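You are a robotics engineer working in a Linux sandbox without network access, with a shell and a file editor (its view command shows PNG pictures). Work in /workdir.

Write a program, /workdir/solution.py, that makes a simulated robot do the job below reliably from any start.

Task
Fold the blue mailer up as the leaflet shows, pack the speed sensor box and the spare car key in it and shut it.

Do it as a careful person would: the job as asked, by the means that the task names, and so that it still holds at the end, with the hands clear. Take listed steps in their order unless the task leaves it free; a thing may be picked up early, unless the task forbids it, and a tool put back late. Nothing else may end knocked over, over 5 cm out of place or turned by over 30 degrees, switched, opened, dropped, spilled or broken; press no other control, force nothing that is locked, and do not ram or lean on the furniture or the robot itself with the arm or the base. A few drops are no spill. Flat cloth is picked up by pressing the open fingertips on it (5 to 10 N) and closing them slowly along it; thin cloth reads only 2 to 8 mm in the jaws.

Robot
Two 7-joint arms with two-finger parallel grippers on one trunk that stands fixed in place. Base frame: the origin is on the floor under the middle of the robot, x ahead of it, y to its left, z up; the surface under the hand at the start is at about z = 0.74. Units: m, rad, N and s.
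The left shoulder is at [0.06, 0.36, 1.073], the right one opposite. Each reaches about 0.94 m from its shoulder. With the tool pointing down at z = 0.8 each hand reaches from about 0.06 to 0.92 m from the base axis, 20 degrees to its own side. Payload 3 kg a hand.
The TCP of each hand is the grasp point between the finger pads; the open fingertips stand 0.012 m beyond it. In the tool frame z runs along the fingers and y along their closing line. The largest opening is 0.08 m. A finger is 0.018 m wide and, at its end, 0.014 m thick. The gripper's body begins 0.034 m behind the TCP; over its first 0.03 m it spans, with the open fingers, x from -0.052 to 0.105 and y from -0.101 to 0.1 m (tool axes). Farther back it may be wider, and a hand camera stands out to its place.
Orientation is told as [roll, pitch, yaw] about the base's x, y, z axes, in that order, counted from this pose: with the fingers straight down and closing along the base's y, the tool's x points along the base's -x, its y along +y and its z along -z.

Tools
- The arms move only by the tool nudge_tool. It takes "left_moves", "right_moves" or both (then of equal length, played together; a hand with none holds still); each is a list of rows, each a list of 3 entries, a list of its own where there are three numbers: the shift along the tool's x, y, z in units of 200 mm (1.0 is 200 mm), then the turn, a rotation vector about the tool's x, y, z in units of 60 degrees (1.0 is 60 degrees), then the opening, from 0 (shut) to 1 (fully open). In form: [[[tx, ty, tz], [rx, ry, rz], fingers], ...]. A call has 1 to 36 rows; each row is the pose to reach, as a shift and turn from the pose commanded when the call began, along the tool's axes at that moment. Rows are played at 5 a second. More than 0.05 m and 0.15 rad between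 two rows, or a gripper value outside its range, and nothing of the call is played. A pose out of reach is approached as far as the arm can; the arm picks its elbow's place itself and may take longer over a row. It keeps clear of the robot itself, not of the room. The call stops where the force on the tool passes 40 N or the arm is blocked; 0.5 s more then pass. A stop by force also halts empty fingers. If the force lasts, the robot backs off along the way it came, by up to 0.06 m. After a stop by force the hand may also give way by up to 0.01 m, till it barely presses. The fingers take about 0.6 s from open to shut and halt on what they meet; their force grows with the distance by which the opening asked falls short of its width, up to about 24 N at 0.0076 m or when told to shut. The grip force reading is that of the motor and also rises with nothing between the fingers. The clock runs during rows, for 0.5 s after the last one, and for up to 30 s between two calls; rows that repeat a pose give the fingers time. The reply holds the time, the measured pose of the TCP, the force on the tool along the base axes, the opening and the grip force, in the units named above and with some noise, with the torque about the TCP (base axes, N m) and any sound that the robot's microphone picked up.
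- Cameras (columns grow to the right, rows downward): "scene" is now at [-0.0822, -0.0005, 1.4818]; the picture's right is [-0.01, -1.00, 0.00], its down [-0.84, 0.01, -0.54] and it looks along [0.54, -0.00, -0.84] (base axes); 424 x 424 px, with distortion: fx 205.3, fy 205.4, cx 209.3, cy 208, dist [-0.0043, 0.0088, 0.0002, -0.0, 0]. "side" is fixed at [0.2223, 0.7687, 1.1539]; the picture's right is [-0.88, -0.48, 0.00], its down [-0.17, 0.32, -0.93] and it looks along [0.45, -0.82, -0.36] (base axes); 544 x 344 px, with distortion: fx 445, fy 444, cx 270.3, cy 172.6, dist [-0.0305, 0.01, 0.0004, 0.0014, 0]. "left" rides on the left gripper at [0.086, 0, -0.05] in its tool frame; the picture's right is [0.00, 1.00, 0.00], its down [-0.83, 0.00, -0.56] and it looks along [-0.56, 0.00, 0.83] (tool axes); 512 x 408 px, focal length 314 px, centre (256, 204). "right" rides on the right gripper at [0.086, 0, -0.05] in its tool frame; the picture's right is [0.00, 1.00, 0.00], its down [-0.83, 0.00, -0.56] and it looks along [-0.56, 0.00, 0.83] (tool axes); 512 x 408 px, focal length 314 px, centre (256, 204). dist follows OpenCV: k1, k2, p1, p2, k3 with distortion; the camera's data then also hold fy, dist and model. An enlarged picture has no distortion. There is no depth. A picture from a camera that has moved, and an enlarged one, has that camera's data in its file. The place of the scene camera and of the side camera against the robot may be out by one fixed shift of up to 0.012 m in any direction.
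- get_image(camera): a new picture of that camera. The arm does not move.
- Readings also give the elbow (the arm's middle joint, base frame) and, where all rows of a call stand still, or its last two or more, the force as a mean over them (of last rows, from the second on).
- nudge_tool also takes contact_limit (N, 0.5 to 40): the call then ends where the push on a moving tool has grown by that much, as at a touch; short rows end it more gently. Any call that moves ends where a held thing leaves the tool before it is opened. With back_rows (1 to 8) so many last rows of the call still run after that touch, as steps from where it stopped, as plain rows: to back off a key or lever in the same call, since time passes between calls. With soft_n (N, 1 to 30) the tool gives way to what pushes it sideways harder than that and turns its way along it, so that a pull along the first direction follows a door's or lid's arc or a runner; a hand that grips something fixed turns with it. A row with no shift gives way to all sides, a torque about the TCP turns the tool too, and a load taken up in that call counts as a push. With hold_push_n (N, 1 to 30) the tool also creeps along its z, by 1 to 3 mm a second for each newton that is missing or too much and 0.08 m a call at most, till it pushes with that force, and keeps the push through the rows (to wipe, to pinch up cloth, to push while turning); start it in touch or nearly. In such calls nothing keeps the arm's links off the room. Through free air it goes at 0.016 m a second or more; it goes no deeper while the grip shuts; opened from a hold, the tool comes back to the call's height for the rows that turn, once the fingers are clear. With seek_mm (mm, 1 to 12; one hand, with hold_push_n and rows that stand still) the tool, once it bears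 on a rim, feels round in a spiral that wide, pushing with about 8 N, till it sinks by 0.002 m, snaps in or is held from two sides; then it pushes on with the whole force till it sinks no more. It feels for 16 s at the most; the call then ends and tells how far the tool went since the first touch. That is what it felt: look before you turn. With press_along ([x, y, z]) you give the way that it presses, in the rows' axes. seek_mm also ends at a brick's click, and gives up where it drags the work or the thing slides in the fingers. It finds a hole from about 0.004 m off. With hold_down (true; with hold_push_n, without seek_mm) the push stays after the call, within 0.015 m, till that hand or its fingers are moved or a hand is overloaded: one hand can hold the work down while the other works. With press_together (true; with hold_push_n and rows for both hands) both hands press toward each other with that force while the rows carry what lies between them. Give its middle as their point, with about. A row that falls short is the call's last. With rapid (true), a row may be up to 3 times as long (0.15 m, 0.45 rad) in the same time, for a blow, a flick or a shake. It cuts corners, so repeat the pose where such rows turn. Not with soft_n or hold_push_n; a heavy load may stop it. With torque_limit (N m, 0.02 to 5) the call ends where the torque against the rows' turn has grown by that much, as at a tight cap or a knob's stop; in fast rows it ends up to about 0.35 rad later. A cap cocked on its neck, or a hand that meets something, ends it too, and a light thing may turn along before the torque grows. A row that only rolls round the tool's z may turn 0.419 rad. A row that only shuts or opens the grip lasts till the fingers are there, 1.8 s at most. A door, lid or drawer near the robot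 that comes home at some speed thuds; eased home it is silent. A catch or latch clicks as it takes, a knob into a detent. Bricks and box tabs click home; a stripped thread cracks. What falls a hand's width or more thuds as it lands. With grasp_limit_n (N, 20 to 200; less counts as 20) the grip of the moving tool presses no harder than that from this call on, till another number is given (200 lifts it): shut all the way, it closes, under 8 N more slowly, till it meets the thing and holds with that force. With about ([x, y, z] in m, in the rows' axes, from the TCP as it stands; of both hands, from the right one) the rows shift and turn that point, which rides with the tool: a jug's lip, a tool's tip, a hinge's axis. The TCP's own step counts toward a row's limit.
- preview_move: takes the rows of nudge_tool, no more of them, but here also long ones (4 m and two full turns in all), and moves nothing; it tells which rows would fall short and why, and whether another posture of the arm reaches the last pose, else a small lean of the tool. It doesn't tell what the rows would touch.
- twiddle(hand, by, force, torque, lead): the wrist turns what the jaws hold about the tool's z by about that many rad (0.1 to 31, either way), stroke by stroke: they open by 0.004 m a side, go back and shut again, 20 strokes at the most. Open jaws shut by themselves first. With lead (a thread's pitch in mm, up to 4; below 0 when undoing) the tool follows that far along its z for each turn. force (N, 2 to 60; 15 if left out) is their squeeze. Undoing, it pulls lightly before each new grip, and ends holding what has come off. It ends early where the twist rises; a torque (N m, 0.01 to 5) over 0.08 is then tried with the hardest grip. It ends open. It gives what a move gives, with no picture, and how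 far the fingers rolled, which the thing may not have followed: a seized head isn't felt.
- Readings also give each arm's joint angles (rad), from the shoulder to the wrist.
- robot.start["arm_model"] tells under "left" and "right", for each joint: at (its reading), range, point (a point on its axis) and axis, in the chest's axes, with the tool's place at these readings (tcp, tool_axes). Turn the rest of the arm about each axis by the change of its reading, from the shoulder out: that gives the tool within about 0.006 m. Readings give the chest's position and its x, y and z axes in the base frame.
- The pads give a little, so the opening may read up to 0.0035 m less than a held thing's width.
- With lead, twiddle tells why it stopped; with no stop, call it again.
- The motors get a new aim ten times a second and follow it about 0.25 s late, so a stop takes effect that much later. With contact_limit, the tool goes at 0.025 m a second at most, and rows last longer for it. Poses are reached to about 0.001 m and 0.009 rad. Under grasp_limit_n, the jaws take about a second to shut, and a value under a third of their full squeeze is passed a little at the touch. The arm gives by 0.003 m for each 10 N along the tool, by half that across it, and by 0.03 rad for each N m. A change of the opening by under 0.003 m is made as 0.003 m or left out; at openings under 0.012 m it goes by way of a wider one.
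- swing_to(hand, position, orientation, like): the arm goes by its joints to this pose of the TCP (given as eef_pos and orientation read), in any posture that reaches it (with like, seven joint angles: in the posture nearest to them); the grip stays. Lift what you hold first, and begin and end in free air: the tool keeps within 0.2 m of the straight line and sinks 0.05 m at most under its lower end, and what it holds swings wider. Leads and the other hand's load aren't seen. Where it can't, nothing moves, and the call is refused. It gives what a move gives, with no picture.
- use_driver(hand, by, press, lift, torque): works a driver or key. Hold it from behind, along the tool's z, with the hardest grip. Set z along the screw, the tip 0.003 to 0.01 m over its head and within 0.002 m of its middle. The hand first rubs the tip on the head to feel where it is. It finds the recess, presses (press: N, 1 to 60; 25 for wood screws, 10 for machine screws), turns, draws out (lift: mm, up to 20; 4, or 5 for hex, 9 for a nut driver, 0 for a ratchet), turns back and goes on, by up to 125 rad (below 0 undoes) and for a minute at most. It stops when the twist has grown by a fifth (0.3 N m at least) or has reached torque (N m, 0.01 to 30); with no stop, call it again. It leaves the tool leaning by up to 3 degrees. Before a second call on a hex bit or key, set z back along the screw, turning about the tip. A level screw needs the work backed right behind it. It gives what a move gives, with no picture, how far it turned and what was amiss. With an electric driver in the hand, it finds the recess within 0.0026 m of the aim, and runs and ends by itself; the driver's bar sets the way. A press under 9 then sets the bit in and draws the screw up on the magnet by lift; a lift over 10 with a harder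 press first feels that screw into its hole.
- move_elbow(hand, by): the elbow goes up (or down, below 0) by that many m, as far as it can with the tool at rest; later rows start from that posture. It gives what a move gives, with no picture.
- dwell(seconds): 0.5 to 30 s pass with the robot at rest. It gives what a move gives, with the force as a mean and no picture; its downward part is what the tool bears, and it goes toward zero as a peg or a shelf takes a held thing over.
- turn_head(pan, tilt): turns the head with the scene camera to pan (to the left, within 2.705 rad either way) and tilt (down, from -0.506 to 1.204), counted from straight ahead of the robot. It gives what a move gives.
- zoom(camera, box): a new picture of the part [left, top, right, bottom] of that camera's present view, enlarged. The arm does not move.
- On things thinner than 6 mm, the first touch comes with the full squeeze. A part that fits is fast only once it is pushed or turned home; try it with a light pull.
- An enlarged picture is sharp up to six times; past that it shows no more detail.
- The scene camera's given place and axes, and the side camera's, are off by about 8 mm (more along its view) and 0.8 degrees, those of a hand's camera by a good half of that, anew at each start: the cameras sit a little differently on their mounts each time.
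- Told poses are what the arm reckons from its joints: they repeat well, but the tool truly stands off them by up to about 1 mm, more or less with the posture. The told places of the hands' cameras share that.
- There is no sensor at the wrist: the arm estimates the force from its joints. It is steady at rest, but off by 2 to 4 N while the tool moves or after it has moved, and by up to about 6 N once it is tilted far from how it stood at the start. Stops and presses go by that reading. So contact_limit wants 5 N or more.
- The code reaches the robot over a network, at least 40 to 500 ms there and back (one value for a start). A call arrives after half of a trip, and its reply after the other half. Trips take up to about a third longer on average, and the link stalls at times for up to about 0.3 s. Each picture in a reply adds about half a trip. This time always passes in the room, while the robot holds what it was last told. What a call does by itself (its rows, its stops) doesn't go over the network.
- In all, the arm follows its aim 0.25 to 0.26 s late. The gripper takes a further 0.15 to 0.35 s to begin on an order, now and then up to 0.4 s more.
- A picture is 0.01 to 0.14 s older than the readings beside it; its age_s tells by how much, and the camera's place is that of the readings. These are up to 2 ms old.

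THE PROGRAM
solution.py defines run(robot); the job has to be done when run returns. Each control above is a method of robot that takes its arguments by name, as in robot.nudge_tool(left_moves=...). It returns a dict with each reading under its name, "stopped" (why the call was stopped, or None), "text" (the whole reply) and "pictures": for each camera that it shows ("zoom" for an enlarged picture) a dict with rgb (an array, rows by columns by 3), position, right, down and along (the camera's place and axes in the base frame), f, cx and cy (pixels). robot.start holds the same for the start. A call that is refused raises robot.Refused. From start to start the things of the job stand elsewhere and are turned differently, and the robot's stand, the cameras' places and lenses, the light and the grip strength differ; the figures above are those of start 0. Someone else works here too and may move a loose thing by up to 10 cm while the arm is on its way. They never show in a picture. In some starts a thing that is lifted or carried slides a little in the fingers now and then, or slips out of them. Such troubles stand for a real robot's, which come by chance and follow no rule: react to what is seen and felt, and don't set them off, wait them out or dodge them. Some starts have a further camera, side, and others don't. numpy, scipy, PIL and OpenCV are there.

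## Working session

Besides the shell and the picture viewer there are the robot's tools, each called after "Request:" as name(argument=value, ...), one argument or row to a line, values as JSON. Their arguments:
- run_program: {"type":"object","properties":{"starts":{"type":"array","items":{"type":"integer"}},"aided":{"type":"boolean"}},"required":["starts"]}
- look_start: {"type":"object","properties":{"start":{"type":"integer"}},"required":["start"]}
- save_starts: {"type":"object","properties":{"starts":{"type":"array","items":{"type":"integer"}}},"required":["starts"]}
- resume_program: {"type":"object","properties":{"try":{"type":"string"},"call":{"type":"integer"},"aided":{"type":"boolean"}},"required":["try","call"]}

Start 0 reads:
clock: 0.0
left_eef_pos: [0.5256, 0.2582, 1.0013]
left_orientation: [0.0, 0.0, 0.0]
left_contact_force: [0.0, 0.0, 0.0]
left_wrist_torque: [0.0, 0.0, 0.0]
left_opening: 0.08
left_finger_force: 0.1
left_joint angles: [0.115, -0.12, 0.099, 2.402, 0.016, 0.859, 0.202]
left_elbow: [0.102, 0.347, 1.3969]
right_eef_pos: [0.5767, -0.1696, 1.0424]
right_orientation: [0.0, 0.0, 0.0]
right_contact_force: [0.0, 0.0, 0.0]
right_wrist_torque: [0.0, 0.0, 0.0]
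right_opening: 0.08
right_finger_force: 0.0
right_joint angles: [0.272, 0.038, 0.08, 2.1, -0.003, 1.004, 0.354]
right_elbow: [0.1491, -0.328, 1.3861]
chest position: [-0.0, 0.0003, 1.0729]
chest axes: [[1.0, 0.0004, 0.0], [-0.0004, 1.0, 0.0], [0.0, 0.0, 1.0]]
head pan, tilt: [-0.007, 1.0]
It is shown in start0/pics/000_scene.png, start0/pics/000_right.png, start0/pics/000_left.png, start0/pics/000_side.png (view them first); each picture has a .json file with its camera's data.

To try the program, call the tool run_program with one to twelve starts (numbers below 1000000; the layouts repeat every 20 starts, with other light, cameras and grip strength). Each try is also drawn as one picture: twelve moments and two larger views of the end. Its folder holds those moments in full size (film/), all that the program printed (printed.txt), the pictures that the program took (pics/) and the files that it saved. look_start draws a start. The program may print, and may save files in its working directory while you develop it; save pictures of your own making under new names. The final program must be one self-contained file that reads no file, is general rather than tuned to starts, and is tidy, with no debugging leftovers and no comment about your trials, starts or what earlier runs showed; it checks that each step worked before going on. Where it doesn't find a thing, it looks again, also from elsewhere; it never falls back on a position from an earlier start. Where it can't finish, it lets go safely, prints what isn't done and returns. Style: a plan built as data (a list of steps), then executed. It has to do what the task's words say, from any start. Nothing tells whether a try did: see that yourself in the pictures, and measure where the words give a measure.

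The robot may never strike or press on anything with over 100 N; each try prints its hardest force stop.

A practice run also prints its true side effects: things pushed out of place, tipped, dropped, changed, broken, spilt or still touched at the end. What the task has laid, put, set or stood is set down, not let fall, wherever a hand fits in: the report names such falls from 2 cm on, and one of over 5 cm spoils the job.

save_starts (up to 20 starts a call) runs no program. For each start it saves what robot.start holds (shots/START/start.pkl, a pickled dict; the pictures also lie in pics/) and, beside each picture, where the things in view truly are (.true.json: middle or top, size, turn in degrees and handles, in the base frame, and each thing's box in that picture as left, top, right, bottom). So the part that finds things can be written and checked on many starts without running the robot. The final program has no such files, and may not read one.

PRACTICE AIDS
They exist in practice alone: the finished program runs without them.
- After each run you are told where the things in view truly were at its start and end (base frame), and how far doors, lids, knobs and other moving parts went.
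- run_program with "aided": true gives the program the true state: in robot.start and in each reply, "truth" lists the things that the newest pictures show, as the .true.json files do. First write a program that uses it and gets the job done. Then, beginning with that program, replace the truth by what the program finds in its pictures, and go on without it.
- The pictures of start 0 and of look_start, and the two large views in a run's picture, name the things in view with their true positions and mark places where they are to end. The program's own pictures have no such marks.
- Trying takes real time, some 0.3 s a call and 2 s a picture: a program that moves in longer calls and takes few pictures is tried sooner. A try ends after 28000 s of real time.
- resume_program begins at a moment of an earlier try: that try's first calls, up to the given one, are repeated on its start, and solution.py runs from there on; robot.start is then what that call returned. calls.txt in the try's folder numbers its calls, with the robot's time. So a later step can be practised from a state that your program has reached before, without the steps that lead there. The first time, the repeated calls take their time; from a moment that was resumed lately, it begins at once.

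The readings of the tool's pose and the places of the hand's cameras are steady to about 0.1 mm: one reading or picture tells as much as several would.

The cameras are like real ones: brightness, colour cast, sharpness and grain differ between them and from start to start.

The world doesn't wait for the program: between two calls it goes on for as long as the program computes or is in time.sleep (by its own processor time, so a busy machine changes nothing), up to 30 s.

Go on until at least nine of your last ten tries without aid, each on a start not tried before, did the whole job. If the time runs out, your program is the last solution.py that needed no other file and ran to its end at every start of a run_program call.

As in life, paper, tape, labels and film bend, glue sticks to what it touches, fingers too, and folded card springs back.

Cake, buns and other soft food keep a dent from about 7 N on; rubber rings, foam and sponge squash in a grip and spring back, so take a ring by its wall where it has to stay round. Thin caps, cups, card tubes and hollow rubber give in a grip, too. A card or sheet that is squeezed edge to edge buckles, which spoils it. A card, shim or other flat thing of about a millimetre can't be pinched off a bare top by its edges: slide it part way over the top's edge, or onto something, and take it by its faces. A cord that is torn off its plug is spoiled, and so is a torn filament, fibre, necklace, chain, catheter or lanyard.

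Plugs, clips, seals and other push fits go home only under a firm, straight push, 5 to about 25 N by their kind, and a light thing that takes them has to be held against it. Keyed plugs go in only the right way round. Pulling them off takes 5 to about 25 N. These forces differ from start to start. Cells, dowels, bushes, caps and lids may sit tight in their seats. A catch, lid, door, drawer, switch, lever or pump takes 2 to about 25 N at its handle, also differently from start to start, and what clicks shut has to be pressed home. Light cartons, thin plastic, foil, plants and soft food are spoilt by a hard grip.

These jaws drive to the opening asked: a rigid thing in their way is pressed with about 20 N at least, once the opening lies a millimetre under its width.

```bash
cd /workdir; ls -laR . | head -50; cat start0/pics/*.json; nproc; free -g; python3 -V; pip list 2>/dev/null
```

```text
.:
total 16
drwxr-xr-x  4 agent agent 4096 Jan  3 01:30 .
drwxr-xr-x 22 root  root  4096 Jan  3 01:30 ..
drwxr-xr-x  2 agent agent 4096 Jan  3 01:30 pics
drwxr-xr-x  3 agent agent 4096 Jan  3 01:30 start0

./pics:
total 8
drwxr-xr-x 2 agent agent 4096 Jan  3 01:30 .
drwxr-xr-x 4 agent agent 4096 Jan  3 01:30 ..

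./start0:
total 12
drwxr-xr-x 3 agent agent 4096 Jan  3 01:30 .
drwxr-xr-x 4 agent agent 4096 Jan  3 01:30 ..
drwxr-xr-x 2 agent agent 4096 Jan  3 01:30 pics

./start0/pics:
total 1208
drwxr-xr-x 2 agent agent   4096 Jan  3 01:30 .
drwxr-xr-x 3 agent agent   4096 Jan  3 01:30 ..
-rw-r--r-- 1 agent agent    193 Jan  1  1970 000_left.json
-rw-r--r-- 1 agent agent 274076 Jan  1  1970 000_left.png
-rw-r--r-- 1 agent agent    196 Jan  1  1970 000_right.json
-rw-r--r-- 1 agent agent 329439 Jan  1  1970 000_right.png
-rw-r--r-- 1 agent agent    274 Jan  1  1970 000_scene.json
-rw-r--r-- 1 agent agent 280622 Jan  1  1970 000_scene.png
-rw-r--r-- 1 agent agent    275 Jan  1  1970 000_side.json
-rw-r--r-- 1 agent agent 321064 Jan  1  1970 000_side.png
{"position": [0.4408, 0.258, 1.0515], "right": [-0.0004, 1.0, 0.0009], "down": [0.827, -0.0002, 0.5623], "along": [0.5623, 0.0009, -0.827], "f": 313.5, "cx": 256.0, "cy": 204.0, "age_s": 0.049}{"position": [0.4895, -0.1709, 1.0932], "right": [-0.0015, 1.0, 0.0009], "down": [0.8264, 0.0007, 0.5631], "along": [0.5631, 0.0016, -0.8264], "f": 313.5, "cx": 256.0, "cy": 204.0, "age_s": 0.019}{"position": [-0.0822, -0.0005, 1.4818], "right": [-0.0063, -1.0, 0.0], "down": [-0.8418, 0.0053, -0.5397], "along": [0.5397, -0.0034, -0.8419], "f": 205.3, "cx": 209.3, "cy": 208.0, "fy": 205.4, "dist": [-0.0043, 0.0088, 0.0002, -0.0, 0], "model": "radial", "age_s": 0.042}{"position": [0.2223, 0.7687, 1.1539], "right": [-0.8769, -0.4807, 0.0], "down": [-0.1748, 0.3189, -0.9315], "along": [0.4478, -0.8168, -0.3637], "f": 445.0, "cx": 270.3, "cy": 172.6, "fy": 444.0, "dist": [-0.0305, 0.01, 0.0004, 0.0014, 0], "model": "radial", "age_s": 0.081}2
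               total        used        free      shared  buff/cache   available
Mem:               3           0           3           0           0           3
Swap:              0           0           0
Python 3.13.15
```

View /workdir/start0/pics/000_scene.png

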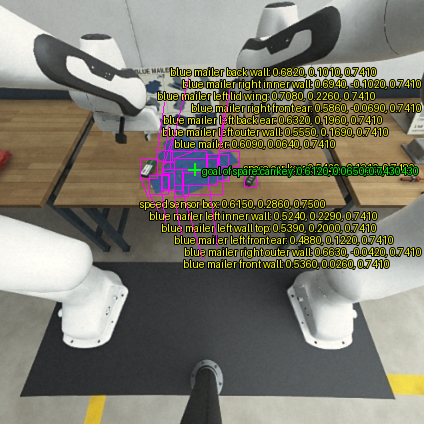

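View /workdir/start0/pics/000_right.png

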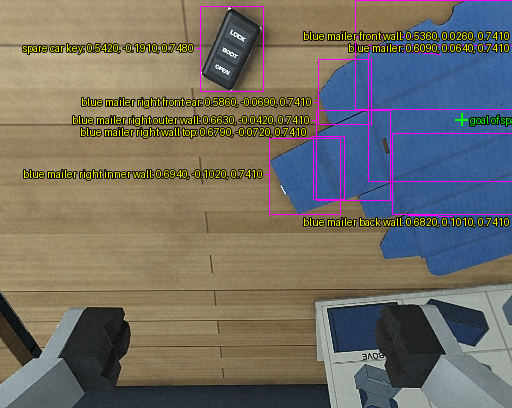

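View /workdir/start0/pics/000_left.png

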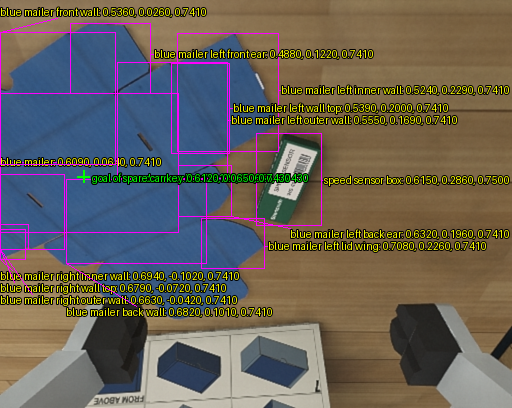

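View /workdir/start0/pics/000_side.png

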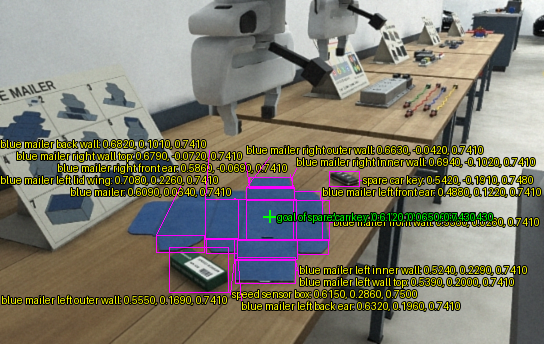

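Request:
save_starts(
  starts=[0,1,2,3,4,5,6,7,8,9,10,11,12,13,14,15,16,17,18,19],
)

```text
shots/0: start.pkl, pics/000_scene.true.json, pics/000_right.true.json, pics/000_left.true.json, pics/000_side.true.json
shots/1: start.pkl, pics/000_scene.true.json, pics/000_right.true.json, pics/000_left.true.json, pics/000_side.true.json
shots/2: start.pkl, pics/000_scene.true.json, pics/000_right.true.json, pics/000_left.true.json, pics/000_side.true.json
shots/3: start.pkl, pics/000_scene.true.json, pics/000_right.true.json, pics/000_left.true.json, pics/000_side.true.json
shots/4: start.pkl, pics/000_scene.true.json, pics/000_right.true.json, pics/000_left.true.json, pics/000_side.true.json
shots/5: start.pkl, pics/000_scene.true.json, pics/000_right.true.json, pics/000_left.true.json, pics/000_side.true.json
shots/6: start.pkl, pics/000_scene.true.json, pics/000_right.true.json, pics/000_left.true.json, pics/000_side.true.json
shots/7: start.pkl, pics/000_scene.true.json, pics/000_right.true.json, pics/000_left.true.json, pics/000_side.true.json
shots/8: start.pkl, pics/000_scene.true.json, pics/000_right.true.json, pics/000_left.true.json, pics/000_side.true.json
shots/9: start.pkl, pics/000_scene.true.json, pics/000_right.true.json, pics/000_left.true.json, pics/000_side.true.json
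shots/10: start.pkl, pics/000_scene.true.json, pics/000_right.true.json, pics/000_left.true.json, pics/000_side.true.json
shots/11: start.pkl, pics/000_scene.true.json, pics/000_right.true.json, pics/000_left.true.json, pics/000_side.true.json
shots/12: start.pkl, pics/000_scene.true.json, pics/000_right.true.json, pics/000_left.true.json, pics/000_side.true.json
shots/13: start.pkl, pics/000_scene.true.json, pics/000_right.true.json, pics/000_left.true.json, pics/000_side.true.json
shots/14: start.pkl, pics/000_scene.true.json, pics/000_right.true.json, pics/000_left.true.json, pics/000_side.true.json
shots/15: start.pkl, pics/000_scene.true.json, pics/000_right.true.json, pics/000_left.true.json, pics/000_side.true.json
shots/16: start.pkl, pics/000_scene.true.json, pics/000_right.true.json, pics/000_left.true.json, pics/000_side.true.json
shots/17: start.pkl, pics/000_scene.true.json, pics/000_right.true.json, pics/000_left.true.json, pics/000_side.true.json
shots/18: start.pkl, pics/000_scene.true.json, pics/000_right.true.json, pics/000_left.true.json, pics/000_side.true.json
shots/19: start.pkl, pics/000_scene.true.json, pics/000_right.true.json, pics/000_left.true.json, pics/000_side.true.json
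```

```bash
cd /workdir; ls shots/0 shots/0/pics; cat shots/0/pics/000_scene.true.json; echo; python3 -c "
import pickle
d=pickle.load(open('shots/0/start.pkl','rb'))
for k,v in d.items():
    if k=='pictures':
        for c,p in v.items(): print(c,{a:(b if a!='rgb' else b.shape) for a,b in p.items()})
    else: print(k,':',v)
"; python3 -c "import numpy,scipy,cv2,PIL;print(numpy.__version__,scipy.__version__,cv2.__version__,PIL.__version__)"; python3 -c "import mujoco"; python3 -c "import matplotlib"
```

```text
shots/0:
pics
start.pkl

shots/0/pics:
000_left.json
000_left.png
000_left.true.json
000_right.json
000_right.png
000_right.true.json
000_scene.json
000_scene.png
000_scene.true.json
000_side.json
000_side.png
000_side.true.json
{"time_s": 0.0, "things": [{"name": "blue mailer", "centre": [0.609, 0.064, 0.741], "size": [0.176, 0.103, 0.003], "yaw": -63.0, "tilt": 0, "foot_top_z": [0.74, 0.743], "box": [174, 158, 217, 185]}, {"name": "speed sensor box", "centre": [0.615, 0.286, 0.75], "size": [0.1, 0.04, 0.02], "yaw": 163.0, "tilt": 0, "foot_top_z": [0.74, 0.76], "box": [140, 159, 157, 178]}, {"name": "blue mailer inside", "top": [0.612, 0.065, 0.743], "size": [0.132, 0.076], "yaw": -63.0}, {"name": "spare car key", "centre": [0.542, -0.191, 0.748], "size": [0.068, 0.036, 0.016], "yaw": -29.0, "tilt": 0, "foot_top_z": [0.74, 0.756], "box": [244, 174, 256, 187]}, {"name": "blue mailer left inner wall", "centre": [0.524, 0.229, 0.741], "handles": [[0.514, 0.249, 0.741]], "moves": "turns", "axis": [0.89, 0.46, 0.0], "pivot": [0.538, 0.202, 0.741], "now": -0.0, "shut_open": [90.0, 0.0], "box": [149, 175, 168, 194]}, {"name": "blue mailer left wall top", "centre": [0.539, 0.2, 0.741], "moves": "turns", "axis": [0.89, 0.46, 0.0], "pivot": [0.541, 0.196, 0.741], "now":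 -0.0, "shut_open": [90.0, 0.0], "box": [161, 174, 169, 189]}, {"name": "blue mailer left outer wall", "centre": [0.555, 0.169, 0.741], "moves": "turns", "axis": [0.89, 0.46, 0.0], "pivot": [0.569, 0.142, 0.741], "now": -0.0, "shut_open": [90.0, 0.0], "box": [162, 169, 182, 190]}, {"name": "blue mailer left back ear", "centre": [0.632, 0.196, 0.741], "handles": [[0.62, 0.209, 0.741]], "moves": "turns", "axis": [0.89, 0.46, 0.0], "pivot": [0.644, 0.177, 0.741], "now": 0.0, "shut_open": [90.0, 0.0], "box": [163, 162, 174, 172]}, {"name": "blue mailer left front ear", "centre": [0.488, 0.122, 0.741], "handles": [[0.484, 0.139, 0.741]], "moves": "turns", "axis": [0.89, 0.46, 0.0], "pivot": [0.497, 0.101, 0.741], "now": -0.0, "shut_open": [90.0, 0.0], "box": [174, 185, 188, 196]}, {"name": "blue mailer right front ear", "centre": [0.586, -0.069, 0.741], "handles": [[0.597, -0.082, 0.741]], "moves": "turns", "axis": [-0.89, -0.46, 0.0], "pivot": [0.574, -0.05, 0.741], "now": -0.0, "shut_open": [90.0, 0.0], "box": [217, 169, 229, 180]}, {"name": "blue mailer left lid wing", "centre": [0.708, 0.226, 0.741], "handles": [[0.707, 0.25, 0.741]], "moves": "turns", "axis": [0.89, 0.46, 0.0], "pivot": [0.717, 0.205, 0.741], "now": 0.0, "shut_open": [90.0, 0.0], "box": [157, 150, 172, 161]}, {"name": "blue mailer right inner wall", "centre": [0.694, -0.102, 0.741], "handles": [[0.704, -0.122, 0.741]], "moves": "turns", "axis": [-0.89, -0.46, 0.0], "pivot": [0.68, -0.075, 0.741], "now": -0.0, "shut_open": [90.0, 0.0], "box": [219, 151, 239, 166]}, {"name": "blue mailer right wall top", "centre": [0.679, -0.072, 0.741], "moves": "turns", "axis": [-0.89, -0.46, 0.0], "pivot": [0.677, -0.069, 0.741], "now": -0.0, "shut_open": [90.0, 0.0]}, {"name": "blue mailer right outer wall", "centre":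 [0.663, -0.042, 0.741], "moves": "turns", "axis": [-0.89, -0.46, 0.0], "pivot": [0.649, -0.015, 0.741], "now": -0.0, "shut_open": [90.0, 0.0], "box": [207, 154, 228, 172]}, {"name": "blue mailer back wall", "centre": [0.682, 0.101, 0.741], "moves": "turns", "axis": [0.46, -0.89, 0.0], "pivot": [0.655, 0.087, 0.741], "now": -0.0, "shut_open": [90.0, 0.0], "box": [170, 151, 206, 169]}, {"name": "blue mailer front wall", "centre": [0.536, 0.026, 0.741], "moves": "turns", "axis": [-0.46, 0.89, 0.0], "pivot": [0.563, 0.04, 0.741], "now": 0.0, "shut_open": [90.0, 0.0], "box": [183, 172, 222, 194]}]}
stopped : None
text : clock: 0.0
left_eef_pos: [0.5256, 0.2582, 1.0013]
left_orientation: [0.0, 0.0, 0.0]
left_contact_force: [0.0, 0.0, 0.0]
left_wrist_torque: [0.0, 0.0, 0.0]
left_opening: 0.08
left_finger_force: 0.1
left_joint angles: [0.115, -0.12, 0.099, 2.402, 0.016, 0.859, 0.202]
left_elbow: [0.102, 0.347, 1.3969]
right_eef_pos: [0.5767, -0.1696, 1.0424]
right_orientation: [0.0, 0.0, 0.0]
right_contact_force: [0.0, 0.0, 0.0]
right_wrist_torque: [0.0, 0.0, 0.0]
right_opening: 0.08
right_finger_force: 0.0
right_joint angles: [0.272, 0.038, 0.08, 2.1, -0.003, 1.004, 0.354]
right_elbow: [0.1491, -0.328, 1.3861]
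chest position: [-0.0, 0.0003, 1.0729]
chest axes: [[1.0, 0.0004, 0.0], [-0.0004, 1.0, 0.0], [0.0, 0.0, 1.0]]
head pan, tilt: [-0.007, 1.0]
clock : 0.0
left_eef_pos : [0.5256, 0.2582, 1.0013]
left_orientation : [0.0, 0.0, 0.0]
left_contact_force : [0.0, 0.0, 0.0]
left_wrist_torque : [0.0, 0.0, 0.0]
left_opening : 0.08
left_finger_force : 0.1
left_joint angles : [0.115, -0.12, 0.099, 2.402, 0.016, 0.859, 0.202]
left_elbow : [0.102, 0.347, 1.3969]
right_eef_pos : [0.5767, -0.1696, 1.0424]
right_orientation : [0.0, 0.0, 0.0]
right_contact_force : [0.0, 0.0, 0.0]
right_wrist_torque : [0.0, 0.0, 0.0]
right_opening : 0.08
right_finger_force : 0.0
right_joint angles : [0.272, 0.038, 0.08, 2.1, -0.003, 1.004, 0.354]
right_elbow : [0.1491, -0.328, 1.3861]
chest position : [-0.0, 0.0003, 1.0729]
chest axes : [[1.0, 0.0004, 0.0], [-0.0004, 1.0, 0.0], [0.0, 0.0, 1.0]]
head pan, tilt : [-0.007, 1.0]
scene {'position': array([-8.2200e-02, -5.0000e-04,  1.4818e+00]), 'right': array([-0.0063, -1.    ,  0.    ]), 'down': array([-0.8418,  0.0053, -0.5397]), 'along': array([ 0.5397, -0.0034, -0.8419]), 'f': 205.3, 'cx': 209.3, 'cy': 208.0, 'fy': 205.4, 'dist': array([-0.0043,  0.0088,  0.0002, -0.    ,  0.    ]), 'model': 'radial', 'age_s': 0.042, 'rgb': (424, 424, 3)}
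right {'position': array([ 0.4895, -0.1709,  1.0932]), 'right': array([-1.5e-03,  1.0e+00,  9.0e-04]), 'down': array([8.264e-01, 7.000e-04, 5.631e-01]), 'along': array([ 0.5631,  0.0016, -0.8264]), 'f': 313.5, 'cx': 256.0, 'cy': 204.0, 'age_s': 0.019, 'rgb': (408, 512, 3)}
left {'position': array([0.4408, 0.258 , 1.0515]), 'right': array([-4.e-04,  1.e+00,  9.e-04]), 'down': array([ 8.270e-01, -2.000e-04,  5.623e-01]), 'along': array([ 0.5623,  0.0009, -0.827 ]), 'f': 313.5, 'cx': 256.0, 'cy': 204.0, 'age_s': 0.049, 'rgb': (408, 512, 3)}
side {'position': array([0.2223, 0.7687, 1.1539]), 'right': array([-0.8769, -0.4807,  0.    ]), 'down': array([-0.1748,  0.3189, -0.9315]), 'along': array([ 0.4478, -0.8168, -0.3637]), 'f': 445.0, 'cx': 270.3, 'cy': 172.6, 'fy': 444.0, 'dist': array([-0.0305,  0.01  ,  0.0004,  0.0014,  0.    ]), 'model': 'radial', 'age_s': 0.081, 'rgb': (344, 544, 3)}
arm_model : {'left': {'at': [0.11449, -0.12008, 0.10018, 2.4021, 0.01571, 0.8594, 0.20333], 'range': [[-2.86234, 2.86234], [-1.72788, 1.72788], [-2.86234, 2.86234], [0.10472, 3.03687], [-2.86234, 2.86234], [-0.57596, 3.12414], [-3.64774, 2.07694]], 'point': [[0.06, 0.36, 0.0], [0.06, 0.36, 0.0], [0.0224, 0.3643, 0.3137], [0.1024, 0.3468, 0.3236], [0.4397, 0.2758, 0.1352], [0.4397, 0.2758, 0.1352], [0.5258, 0.258, 0.0282]], 'axis': [[0.0, 0.0, -1.0], [0.1143, 0.9935, 0.0], [0.1191, -0.0137, -0.9928], [0.2123, 0.9771, 0.012], [-0.7416, 0.1531, 0.6532], [0.2024, 0.9793, 0.0001], [0.0003, -0.0002, 1.0]], 'slides': [False, False, False, False, False, False, False], 'tcp': [0.5258, 0.2581, -0.0718], 'tool_axes': [[-1.0, 0.0005, 0.0003], [0.0005, 1.0, 0.0002], [-0.0003, 0.0002, -1.0]]}, 'right': {'at': [0.27245, 0.03752, 0.08081, 2.09928, -0.00367, 1.00426, 0.35483], 'range': [[-2.86234, 2.86234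], [-1.72788, 1.72788], [-2.86234, 2.86234], [0.10472, 3.03687], [-2.86234, 2.86234], [-0.57596, 3.12414], [-3.64774, 2.07694]], 'point': [[0.06, -0.36, 0.0], [0.06, -0.36, 0.0], [0.0714, -0.3568, 0.3158], [0.1488, -0.3283, 0.3127], [0.4943, -0.2005, 0.1764], [0.4943, -0.2005, 0.1764], [0.5768, -0.1698, 0.0695]], 'axis': [[0.0, 0.0, 1.0], [-0.2691, 0.9631, 0.0], [0.0362, 0.0101, 0.9993], [-0.346, 0.9382, 0.003], [0.7914, 0.2935, -0.5362], [-0.3478, 0.9376, -0.0001], [0.0006, 0.0001, -1.0]], 'slides': [False, False, False, False, False, False, False], 'tcp': [0.5769, -0.1698, -0.0305], 'tool_axes': [[-1.0, -0.0004, -0.0006], [-0.0004, 1.0, 0.0001], [0.0006, 0.0001, -1.0]]}}
2.3.5 1.16.1 4.12.0 12.3.0Traceback (most recent call last):
  File "<string>", line 1, in <module>
    import matplotlib
ModuleNotFoundError: No module named 'matplotlib'
```

```bash
cd /workdir; python3 -c "import mujoco; print(mujoco.__version__)"; python3 - <<'E'
import json,glob
for s in range(20):
    T={}
    for f in glob.glob(f'shots/{s}/pics/*.true.json'):
        for t in json.load(open(f))['things']: T[t['name']]=t
    m=T['blue mailer']
    print(s,'M',m['centre'],m['size'],m['yaw'],'| in',T.get('blue mailer inside',{}).get('size'))
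    for n,t in T.items():
        if not n.startswith('blue mailer'): print('     ',n,t.get('centre'),t.get('size'),t.get('yaw'))
print(sorted(T))
E
```

```text
3.10.0
0 M [0.609, 0.064, 0.741] [0.176, 0.103, 0.003] -63.0 | in [0.132, 0.076]
      speed sensor box [0.615, 0.286, 0.75] [0.1, 0.04, 0.02] 163.0
      spare car key [0.542, -0.191, 0.748] [0.068, 0.036, 0.016] -29.0
1 M [0.597, 0.02, 0.741] [0.176, 0.103, 0.003] 147.0 | in [0.132, 0.076]
      speed sensor box [0.568, 0.241, 0.75] [0.1, 0.04, 0.02] -132.0
      spare car key [0.726, -0.47, 0.748] [0.068, 0.036, 0.016] 129.0
2 M [0.603, -0.074, 0.741] [0.176, 0.103, 0.003] 109.0 | in [0.132, 0.076]
      speed sensor box [0.507, 0.34, 0.75] [0.1, 0.04, 0.02] 98.0
      spare car key [0.63, -0.375, 0.748] [0.068, 0.036, 0.016] -103.0
3 M [0.593, 0.055, 0.741] [0.176, 0.103, 0.003] -91.0 | in [0.132, 0.076]
      speed sensor box [0.495, 0.365, 0.75] [0.1, 0.04, 0.02] 70.0
      spare car key [0.528, -0.232, 0.748] [0.068, 0.036, 0.016] -64.0
4 M [0.632, -0.071, 0.741] [0.176, 0.103, 0.003] -115.0 | in [0.132, 0.076]
      speed sensor box [0.601, 0.309, 0.75] [0.1, 0.04, 0.02] 49.0
      spare car key [0.645, -0.322, 0.748] [0.068, 0.036, 0.016] -160.0
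5 M [0.57, -0.122, 0.741] [0.176, 0.103, 0.003] -150.0 | in [0.132, 0.076]
      speed sensor box [0.569, 0.211, 0.75] [0.1, 0.04, 0.02] -163.0
      spare car key [0.549, -0.449, 0.748] [0.068, 0.036, 0.016] 28.0
6 M [0.596, -0.039, 0.741] [0.176, 0.103, 0.003] -82.0 | in [0.132, 0.076]
      speed sensor box [0.565, 0.234, 0.75] [0.1, 0.04, 0.02] -18.0
      spare car key [0.574, -0.302, 0.748] [0.068, 0.036, 0.016] 105.0
7 M [0.559, -0.097, 0.741] [0.176, 0.103, 0.003] -70.0 | in [0.132, 0.076]
      speed sensor box [0.635, 0.24, 0.75] [0.1, 0.04, 0.02] -145.0
      spare car key [0.553, -0.336, 0.748] [0.068, 0.036, 0.016] -49.0
8 M [0.616, -0.066, 0.741] [0.176, 0.103, 0.003] -111.0 | in [0.132, 0.076]
      speed sensor box [0.544, 0.201, 0.75] [0.1, 0.04, 0.02] -94.0
      spare car key [0.558, -0.342, 0.748] [0.068, 0.036, 0.016] -62.0
9 M [0.644, -0.092, 0.741] [0.176, 0.103, 0.003] 101.0 | in [0.132, 0.076]
      speed sensor box [0.712, 0.174, 0.75] [0.1, 0.04, 0.02] -17.0
      spare car key [0.68, -0.361, 0.748] [0.068, 0.036, 0.016] -32.0
10 M [0.612, -0.11, 0.741] [0.176, 0.103, 0.003] -116.0 | in [0.132, 0.076]
      speed sensor box [0.668, 0.247, 0.75] [0.1, 0.04, 0.02] -13.0
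      spare car key [0.71, -0.388, 0.748] [0.068, 0.036, 0.016] -113.0
11 M [0.661, 0.151, 0.741] [0.176, 0.103, 0.003] -151.0 | in [0.132, 0.076]
      speed sensor box [0.617, 0.32, 0.75] [0.1, 0.04, 0.02] -169.0
      spare car key [0.633, -0.133, 0.748] [0.068, 0.036, 0.016] 80.0
12 M [0.635, -0.064, 0.741] [0.176, 0.103, 0.003] -135.0 | in [0.132, 0.076]
      speed sensor box [0.699, 0.252, 0.75] [0.1, 0.04, 0.02] -32.0
      spare car key [0.666, -0.342, 0.748] [0.068, 0.036, 0.016] -131.0
13 M [0.565, 0.118, 0.741] [0.176, 0.103, 0.003] -58.0 | in [0.132, 0.076]
      speed sensor box [0.69, 0.396, 0.75] [0.1, 0.04, 0.02] 127.0
      spare car key [0.61, -0.276, 0.748] [0.068, 0.036, 0.016] 0.0
14 M [0.624, -0.086, 0.741] [0.176, 0.103, 0.003] -100.0 | in [0.132, 0.076]
      speed sensor box [0.709, 0.259, 0.75] [0.1, 0.04, 0.02] -161.0
      spare car key [0.793, -0.319, 0.748] [0.068, 0.036, 0.016] -53.0
15 M [0.587, -0.152, 0.741] [0.176, 0.103, 0.003] -117.0 | in [0.132, 0.076]
      speed sensor box [0.568, 0.156, 0.75] [0.1, 0.04, 0.02] -147.0
      spare car key [0.542, -0.442, 0.748] [0.068, 0.036, 0.016] -51.0
16 M [0.715, 0.102, 0.741] [0.176, 0.103, 0.003] 37.0 | in [0.132, 0.076]
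      speed sensor box [0.834, 0.367, 0.75] [0.1, 0.04, 0.02] -4.0
      spare car key [0.659, -0.178, 0.748] [0.068, 0.036, 0.016] 143.0
17 M [0.588, 0.063, 0.741] [0.176, 0.103, 0.003] -89.0 | in [0.132, 0.076]
      speed sensor box [0.503, 0.408, 0.75] [0.1, 0.04, 0.02] 7.0
      spare car key [0.597, -0.227, 0.748] [0.068, 0.036, 0.016] -106.0
18 M [0.56, -0.096, 0.741] [0.176, 0.103, 0.003] -95.0 | in [0.132, 0.076]
      speed sensor box [0.507, 0.266, 0.75] [0.1, 0.04, 0.02] 135.0
      spare car key [0.65, -0.37, 0.748] [0.068, 0.036, 0.016] -165.0
19 M [0.532, 0.103, 0.741] [0.176, 0.103, 0.003] -76.0 | in [0.132, 0.076]
      speed sensor box [0.684, 0.356, 0.75] [0.1, 0.04, 0.02] 66.0
      spare car key [0.482, -0.115, 0.748] [0.068, 0.036, 0.016] 36.0
['blue mailer', 'blue mailer back wall', 'blue mailer front wall', 'blue mailer inside', 'blue mailer left back ear', 'blue mailer left front ear', 'blue mailer left inner wall', 'blue mailer left outer wall', 'blue mailer left wall top', 'blue mailer right back ear', 'blue mailer right front ear', 'blue mailer right inner wall', 'blue mailer right outer wall', 'blue mailer right wall top', 'spare car key', 'speed sensor box']
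```

```bash
cd /workdir; python3 - <<'E'
import pickle,numpy as np
from PIL import Image
ims=[]
for s in range(20):
    d=pickle.load(open(f'shots/{s}/start.pkl','rb'))
    ims.append(d['pictures']['scene']['rgb'][40:260,80:340])
    print(s,list(d['pictures']),d['left_eef_pos'],d['right_eef_pos'],d['chest position'],d['head pan, tilt'],d['pictures']['scene']['position'], d['pictures']['scene']['rgb'].shape)
M=np.vstack([np.hstack(ims[i*5:i*5+5]) for i in range(4)])
Image.fromarray(M).resize((M.shape[1]*3//2,M.shape[0]*3//2),Image.LANCZOS).save('pics/m.png')
E
```

```text
0 ['scene', 'right', 'left', 'side'] [0.5256, 0.2582, 1.0013] [0.5767, -0.1696, 1.0424] [-0.0, 0.0003, 1.0729] [-0.007, 1.0] [-8.2200e-02 -5.0000e-04  1.4818e+00] (424, 424, 3)
1 ['scene', 'right', 'left', 'side'] [0.5776, 0.225, 1.0142] [0.6246, -0.2584, 1.0327] [-0.0001, 0.0001, 1.0731] [-0.023, 0.953] [-0.0786 -0.002   1.4858] (424, 424, 3)
2 ['scene', 'right', 'left', 'side'] [0.498, 0.1681, 1.0207] [0.5686, -0.2793, 1.0096] [0.0, 0.0, 1.0728] [-0.093, 0.747] [-0.0649 -0.0092  1.505 ] (424, 424, 3)
3 ['scene', 'right', 'left', 'side'] [0.5435, 0.3298, 1.0789] [0.5163, -0.1881, 1.0204] [-0.0, -0.0, 1.0729] [0.14, 1.051] [-0.0872  0.0108  1.4778] (424, 424, 3)
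4 ['scene', 'right', 'left', 'side'] [0.6528, 0.2217, 0.9863] [0.4472, -0.2654, 0.9735] [-0.0001, 0.0001, 1.0729] [-0.056, 0.993] [-0.0818 -0.0047  1.4824] (424, 424, 3)
5 ['scene', 'right', 'left', 'side'] [0.6083, 0.1392, 1.0226] [0.5214, -0.3313, 1.0248] [-0.0, -0.0002, 1.0729] [-0.278, 0.909] [-0.0786 -0.0243  1.4895] (424, 424, 3)
6 ['scene', 'right', 'left', 'side'] [0.6412, 0.2383, 1.0775] [0.6034, -0.2701, 1.0102] [-0.0001, 0.0001, 1.0731] [-0.084, 0.892] [-0.0742 -0.0076  1.4911] (424, 424, 3)
7 ['scene', 'right', 'left', 'side'] [0.6221, 0.1158, 1.0168] [0.4804, -0.2788, 0.9909] [0.0, 0.0002, 1.0729] [-0.147, 1.005] [-0.0835 -0.0119  1.4815] (424, 424, 3)
8 ['scene', 'right', 'left', 'side'] [0.5468, 0.1564, 1.0459] [0.4717, -0.3208, 1.0546] [0.0001, -0.0, 1.0729] [0.0, 0.84] [-0.0702 -0.      1.496 ] (424, 424, 3)
9 ['scene', 'right', 'left', 'side'] [0.6584, 0.2076, 1.0102] [0.4354, -0.3093, 1.028] [0.0002, 0.0, 1.073] [-0.173, 0.806] [-0.0695 -0.0166  1.4991] (424, 424, 3)
10 ['scene', 'right', 'left', 'side'] [0.4789, 0.0772, 0.9976] [0.4472, -0.2788, 1.0768] [0.0, -0.0002, 1.0729] [-0.037, 0.834] [-0.07   -0.0034  1.4965] (424, 424, 3)
11 ['scene', 'right', 'left', 'side'] [0.5573, 0.3098, 0.9991] [0.681, -0.131, 1.0686] [0.0, 0.0, 1.073] [0.246, 0.625] [-0.0614  0.0258  1.5174] (424, 424, 3)
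12 ['scene', 'right', 'left', 'side'] [0.5531, 0.1313, 0.9881] [0.4805, -0.2187, 1.0621] [-0.0, -0.0001, 1.0729] [-0.044, 0.82] [-0.069  -0.0041  1.4978] (424, 424, 3)
13 ['scene', 'right', 'left', 'side'] [0.3184, 0.691, 0.9766] [0.5497, -0.16, 1.0309] [0.0001, -0.0002, 1.073] [0.024, 0.651] [-0.0594  0.0025  1.5147] (424, 424, 3)
14 ['scene', 'right', 'left', 'side'] [0.5939, 0.2548, 1.0254] [0.4716, -0.2987, 1.0226] [0.0001, 0.0, 1.0729] [0.035, 0.815] [-0.0686  0.0032  1.4983] (424, 424, 3)
15 ['scene', 'right', 'left', 'side'] [0.5243, 0.1135, 1.0077] [0.5327, -0.439, 1.0538] [0.0001, 0.0001, 1.073] [-0.101, 0.658] [-0.0602 -0.0106  1.514 ] (424, 424, 3)
16 ['scene', 'right', 'left', 'side'] [0.3256, 0.6855, 1.0389] [0.6659, -0.1435, 1.0413] [-0.0001, -0.0, 1.073] [0.028, 0.693] [-0.0616  0.003   1.5104] (424, 424, 3)
17 ['scene', 'right', 'left', 'side'] [0.5634, 0.3792, 1.0227] [0.549, -0.1483, 0.9788] [0.0002, -0.0001, 1.073] [0.091, 0.834] [-0.0703  0.0084  1.4965] (424, 424, 3)
18 ['scene', 'right', 'left', 'side'] [0.5497, 0.1011, 1.0048] [0.5896, -0.2942, 1.069] [0.0002, -0.0, 1.073] [-0.066, 0.867] [-0.0723 -0.006   1.4935] (424, 424, 3)
19 ['scene', 'right', 'left', 'side'] [0.4815, 0.3982, 1.0253] [0.4819, -0.0587, 1.0382] [-0.0, -0.0, 1.0729] [0.117, 0.852] [-0.0717  0.0109  1.4948] (424, 424, 3)
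```

View /workdir/pics/m.png

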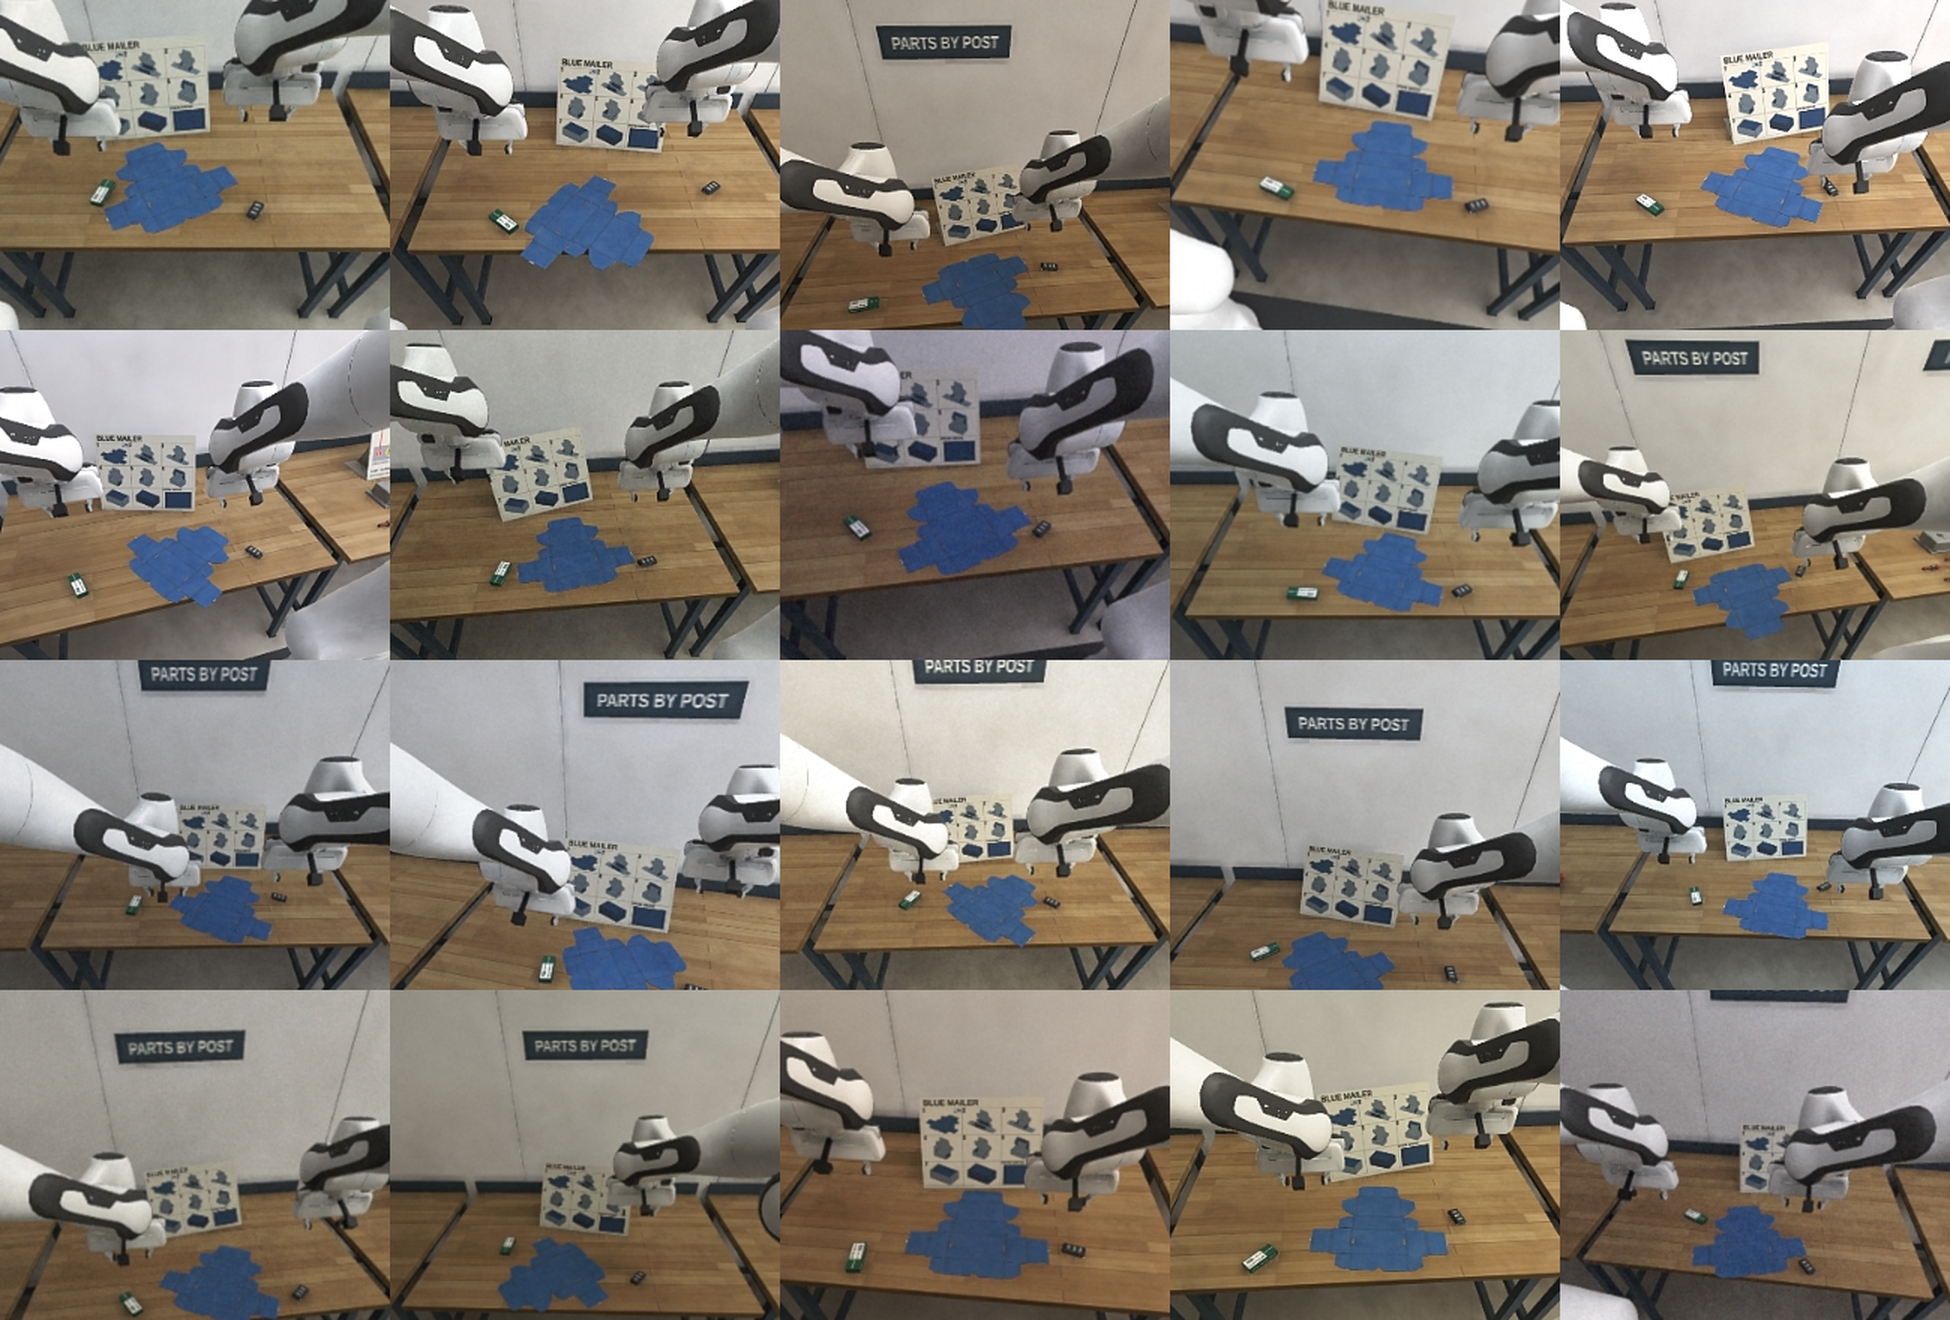

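```bash
cd /workdir; cat > solution.py <<'E'
import numpy as np
from PIL import Image
def run(robot):
    def save(r,n):
        for k,p in r['pictures'].items():
            Image.fromarray(p['rgb']).save(f'{n}_{k}.png')
    print(robot.start.get('truth'))
    r=robot.zoom(camera='scene',box=[170,105,260,180]); save(r,'a'); print(r['text'])
    r=robot.zoom(camera='scene',box=[160,165,280,240]); save(r,'b')
    r=robot.swing_to(hand='left',position=[0.72,0.1,0.98],orientation=[0,0,0]); print(r['text'])
    r=robot.get_image(camera='left'); save(r,'c')
    r=robot.swing_to(hand='left',position=[0.75,0.1,0.95],orientation=[0,-0.6,0]); print(r['text'])
    r=robot.get_image(camera='left'); save(r,'d')
    r=robot.nudge_tool(left_moves=[[[0,0,0],[0,0,0],0]]); print(r['text']); print(r.keys(), r['pictures'].keys())
    r=robot.get_image(camera='left'); save(r,'e')
E
```

```text
(no output)
```

Request:
run_program(
  starts=[17],
  aided=true,
)

```text
start 17: the program ran to its end; ended at 8 s after 8 calls; force stops 0; side effects: none; picture: runs/002_start17/film.png
truly, at the start (base frame, m): blue mailer middle [0.588, 0.063, 0.741], turned -89.0 degrees; speed sensor box middle [0.503, 0.408, 0.75], turned 7.0 degrees; blue mailer inside top [0.592, 0.063, 0.743], turned -89.0 degrees; spare car key middle [0.597, -0.227, 0.748], turned -106.0 degrees; blue mailer right inner wall middle [0.59, -0.123, 0.741], turned to -0.0 degrees (shut 90.0, open 0.0); blue mailer right wall top middle [0.589, -0.09, 0.741], turned to -0.0 degrees (shut 90.0, open 0.0); blue mailer right outer wall middle [0.589, -0.056, 0.741], turned to -0.0 degrees (shut 90.0, open 0.0); blue mailer right front ear middle [0.508, -0.046, 0.741], turned to -0.0 degrees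 (shut 90.0, open 0.0); blue mailer right back ear middle [0.669, -0.044, 0.741], turned to 0.0 degrees (shut 90.0, open 0.0); blue mailer left inner wall middle [0.585, 0.248, 0.741], turned to -0.0 degrees (shut 90.0, open 0.0); blue mailer front wall middle [0.506, 0.062, 0.741], turned to 0.0 degrees (shut 90.0, open 0.0); blue mailer left wall top middle [0.586, 0.215, 0.741], turned to -0.0 degrees (shut 90.0, open 0.0); blue mailer right lid wing middle [0.751, -0.035, 0.741], turned to 0.0 degrees (shut 90.0, open 0.0); blue mailer back wall middle [0.67, 0.064, 0.741], turned to -0.0 degrees (shut 90.0, open 0.0); blue mailer left outer wall middle [0.586, 0.182, 0.741], turned to -0.0 degrees (shut 90.0, open 0.0); blue mailer left front ear middle [0.506, 0.169, 0.741], turned to -0.0 degrees (shut 90.0, open 0.0)
truly, at the end (base frame, m): blue mailer middle [0.588, 0.063, 0.741], turned -89.0 degrees; speed sensor box middle [0.503, 0.408, 0.75], turned 7.0 degrees; blue mailer inside top [0.592, 0.063, 0.743], turned -89.0 degrees; spare car key middle [0.597, -0.227, 0.748], turned -106.0 degrees; blue mailer lid middle [0.75, 0.064, 0.741], turned to -0.0 degrees (shut 90.0, open 0.0); blue mailer left lid wing middle [0.749, 0.164, 0.741], turned to 0.0 degrees (shut 90.0, open 0.0); blue mailer tuck flap middle [0.827, 0.065, 0.741], turned to -0.0 degrees (shut 90.0, open 0.0); blue mailer back wall middle [0.67, 0.064, 0.741], turned to -0.0 degrees (shut 90.0, open 0.0); blue mailer left back ear middle [0.667, 0.171, 0.741], turned to 0.0 degrees (shut 90.0, open 0.0); blue mailer right inner wall middle [0.59, -0.123, 0.741], turned to -0.0 degrees (shut 90.0, open 0.0); leaflet middle [0.964, 0.082, 0.873], turned -83.0 degrees; blue mailer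 right wall top middle [0.589, -0.09, 0.741], turned to -0.0 degrees (shut 90.0, open 0.0); blue mailer right lid wing middle [0.751, -0.035, 0.741], turned to 0.0 degrees (shut 90.0, open 0.0); blue mailer right outer wall middle [0.589, -0.056, 0.741], turned to -0.0 degrees (shut 90.0, open 0.0); blue mailer right front ear middle [0.508, -0.046, 0.741], turned to -0.0 degrees (shut 90.0, open 0.0); blue mailer right back ear middle [0.669, -0.044, 0.741], turned to 0.0 degrees (shut 90.0, open 0.0)
truly, parts that move: blue mailer right inner wall turns from 90 (shut) to 0 (open) degrees: -0 at the start, -0 to -0 on the way, -0 at the end; blue mailer right wall top turns from 90 (shut) to 0 (open) degrees: -0 at the start, -0 to -0 on the way, -0 at the end; blue mailer right outer wall turns from 90 (shut) to 0 (open) degrees: -0 at the start, -0 to -0 on the way, -0 at the end; blue mailer right front ear turns from 90 (shut) to 0 (open) degrees: -0 at the start, -0 to -0 on the way, -0 at the end; blue mailer right back ear turns from 90 (shut) to 0 (open) degrees: 0 at the start, 0 to 0 on the way, 0 at the end; blue mailer left inner wall turns from 90 (shut) to 0 (open) degrees: -0 at the start, -0 to -0 on the way, -0 at the end; blue mailer front wall turns from 90 (shut) to 0 (open) degrees: 0 at the start, 0 to 0 on the way, 0 at the end; blue mailer left wall top turns from 90 (shut) to 0 (open) degrees: -0 at the start, -0 to -0 on the way, -0 at the end
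.06, -0.07]
right_opening: 0.0801
right_finger_force: 0.0
right_joint angles: [0.316, 0.072, 0.093, 2.236, -0.009, 0.834, 0.414]
right_elbow: [0.1568, -0.32, 1.382]
chest position: [0.0002, -0.0003, 1.073]
chest axes: [[1.0, -0.0003, 0.0], [0.0003, 1.0, 0.0001], [0.0, -0.0001, 1.0]]
head pan, tilt: [0.091, 0.834]
clock: 5.6
left_eef_pos: [0.7498, 0.1004, 0.9501]
left_orientation: [0.002, -0.597, -0.004]
left_contact_force: [0.8, -1.4, -2.0]
left_wrist_torque: [-0.05, 0.01, 0.11]
left_opening: 0.0801
left_finger_force: 0.1
left_joint angles: [1.187, 0.796, -0.876, 1.798, 0.813, 0.326, -0.08]
left_elbow: [0.2169, 0.14, 1.2561]
right_eef_pos: [0.5491, -0.1488, 0.9787]
right_orientation: [0.0, 0.0, 0.0]
right_contact_force: [-0.3, 0.1, -1.2]
right_wrist_torque: [0.04, 0.1, -0.03]
right_opening: 0.0801
right_finger_force: 0.1
right_joint angles: [0.316, 0.072, 0.093, 2.236, -0.009, 0.836, 0.414]
right_elbow: [0.1568, -0.32, 1.382]
chest position: [0.0002, -0.0002, 1.073]
chest axes: [[1.0, 0.0, 0.0], [0.0, 1.0, 0.0], [0.0, 0.0, 1.0]]
head pan, tilt: [0.091, 0.834]
clock: 7.5
left_eef_pos: [0.7497, 0.1004, 0.95]
left_orientation: [0.004, -0.597, -0.005]
left_contact_force: [0.9, -1.4, -1.9]
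left_mean force: [0.73, -1.43, -1.88]
left_wrist_torque: [-0.06, 0.04, 0.11]
left_opening: 0.0
left_finger_force: 26.3
left_joint angles: [1.189, 0.798, -0.876, 1.798, 0.812, 0.326, -0.079]
left_elbow: [0.2169, 0.14, 1.2561]
right_eef_pos: [0.5491, -0.1487, 0.9788]
right_orientation: [0.0, 0.0, 0.0]
right_contact_force: [-0.4, 0.1, -1.2]
right_mean force: [-0.39, 0.05, -1.18]
right_wrist_torque: [0.04, 0.08, -0.02]
right_opening: 0.0801
right_finger_force: 0.0
right_joint angles: [0.316, 0.072, 0.093, 2.236, -0.009, 0.834, 0.414]
right_elbow: [0.1568, -0.32, 1.382]
left joints allow a turn about the tool's z of: [4.712, -0.698]
chest position: [0.0002, -0.0001, 1.073]
chest axes: [[1.0, 0.0, 0.0], [0.0, 1.0, 0.0], [0.0, 0.0, 1.0]]
head pan, tilt: [0.091, 0.834]
dict_keys(['stopped', 'text', 'clock', 'left_eef_pos', 'left_orientation', 'left_contact_force', 'left_mean force', 'left_wrist_torque', 'left_opening', 'left_finger_force', 'left_joint angles', 'left_elbow', 'right_eef_pos', 'right_orientation', 'right_contact_force', 'right_mean force', 'right_wrist_torque', 'right_opening', 'right_finger_force', 'right_joint angles', 'right_elbow', "left joints allow a turn about the tool's z of", 'chest position', 'chest axes', 'head pan, tilt', 'truth', 'pictures']) dict_keys([])
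```

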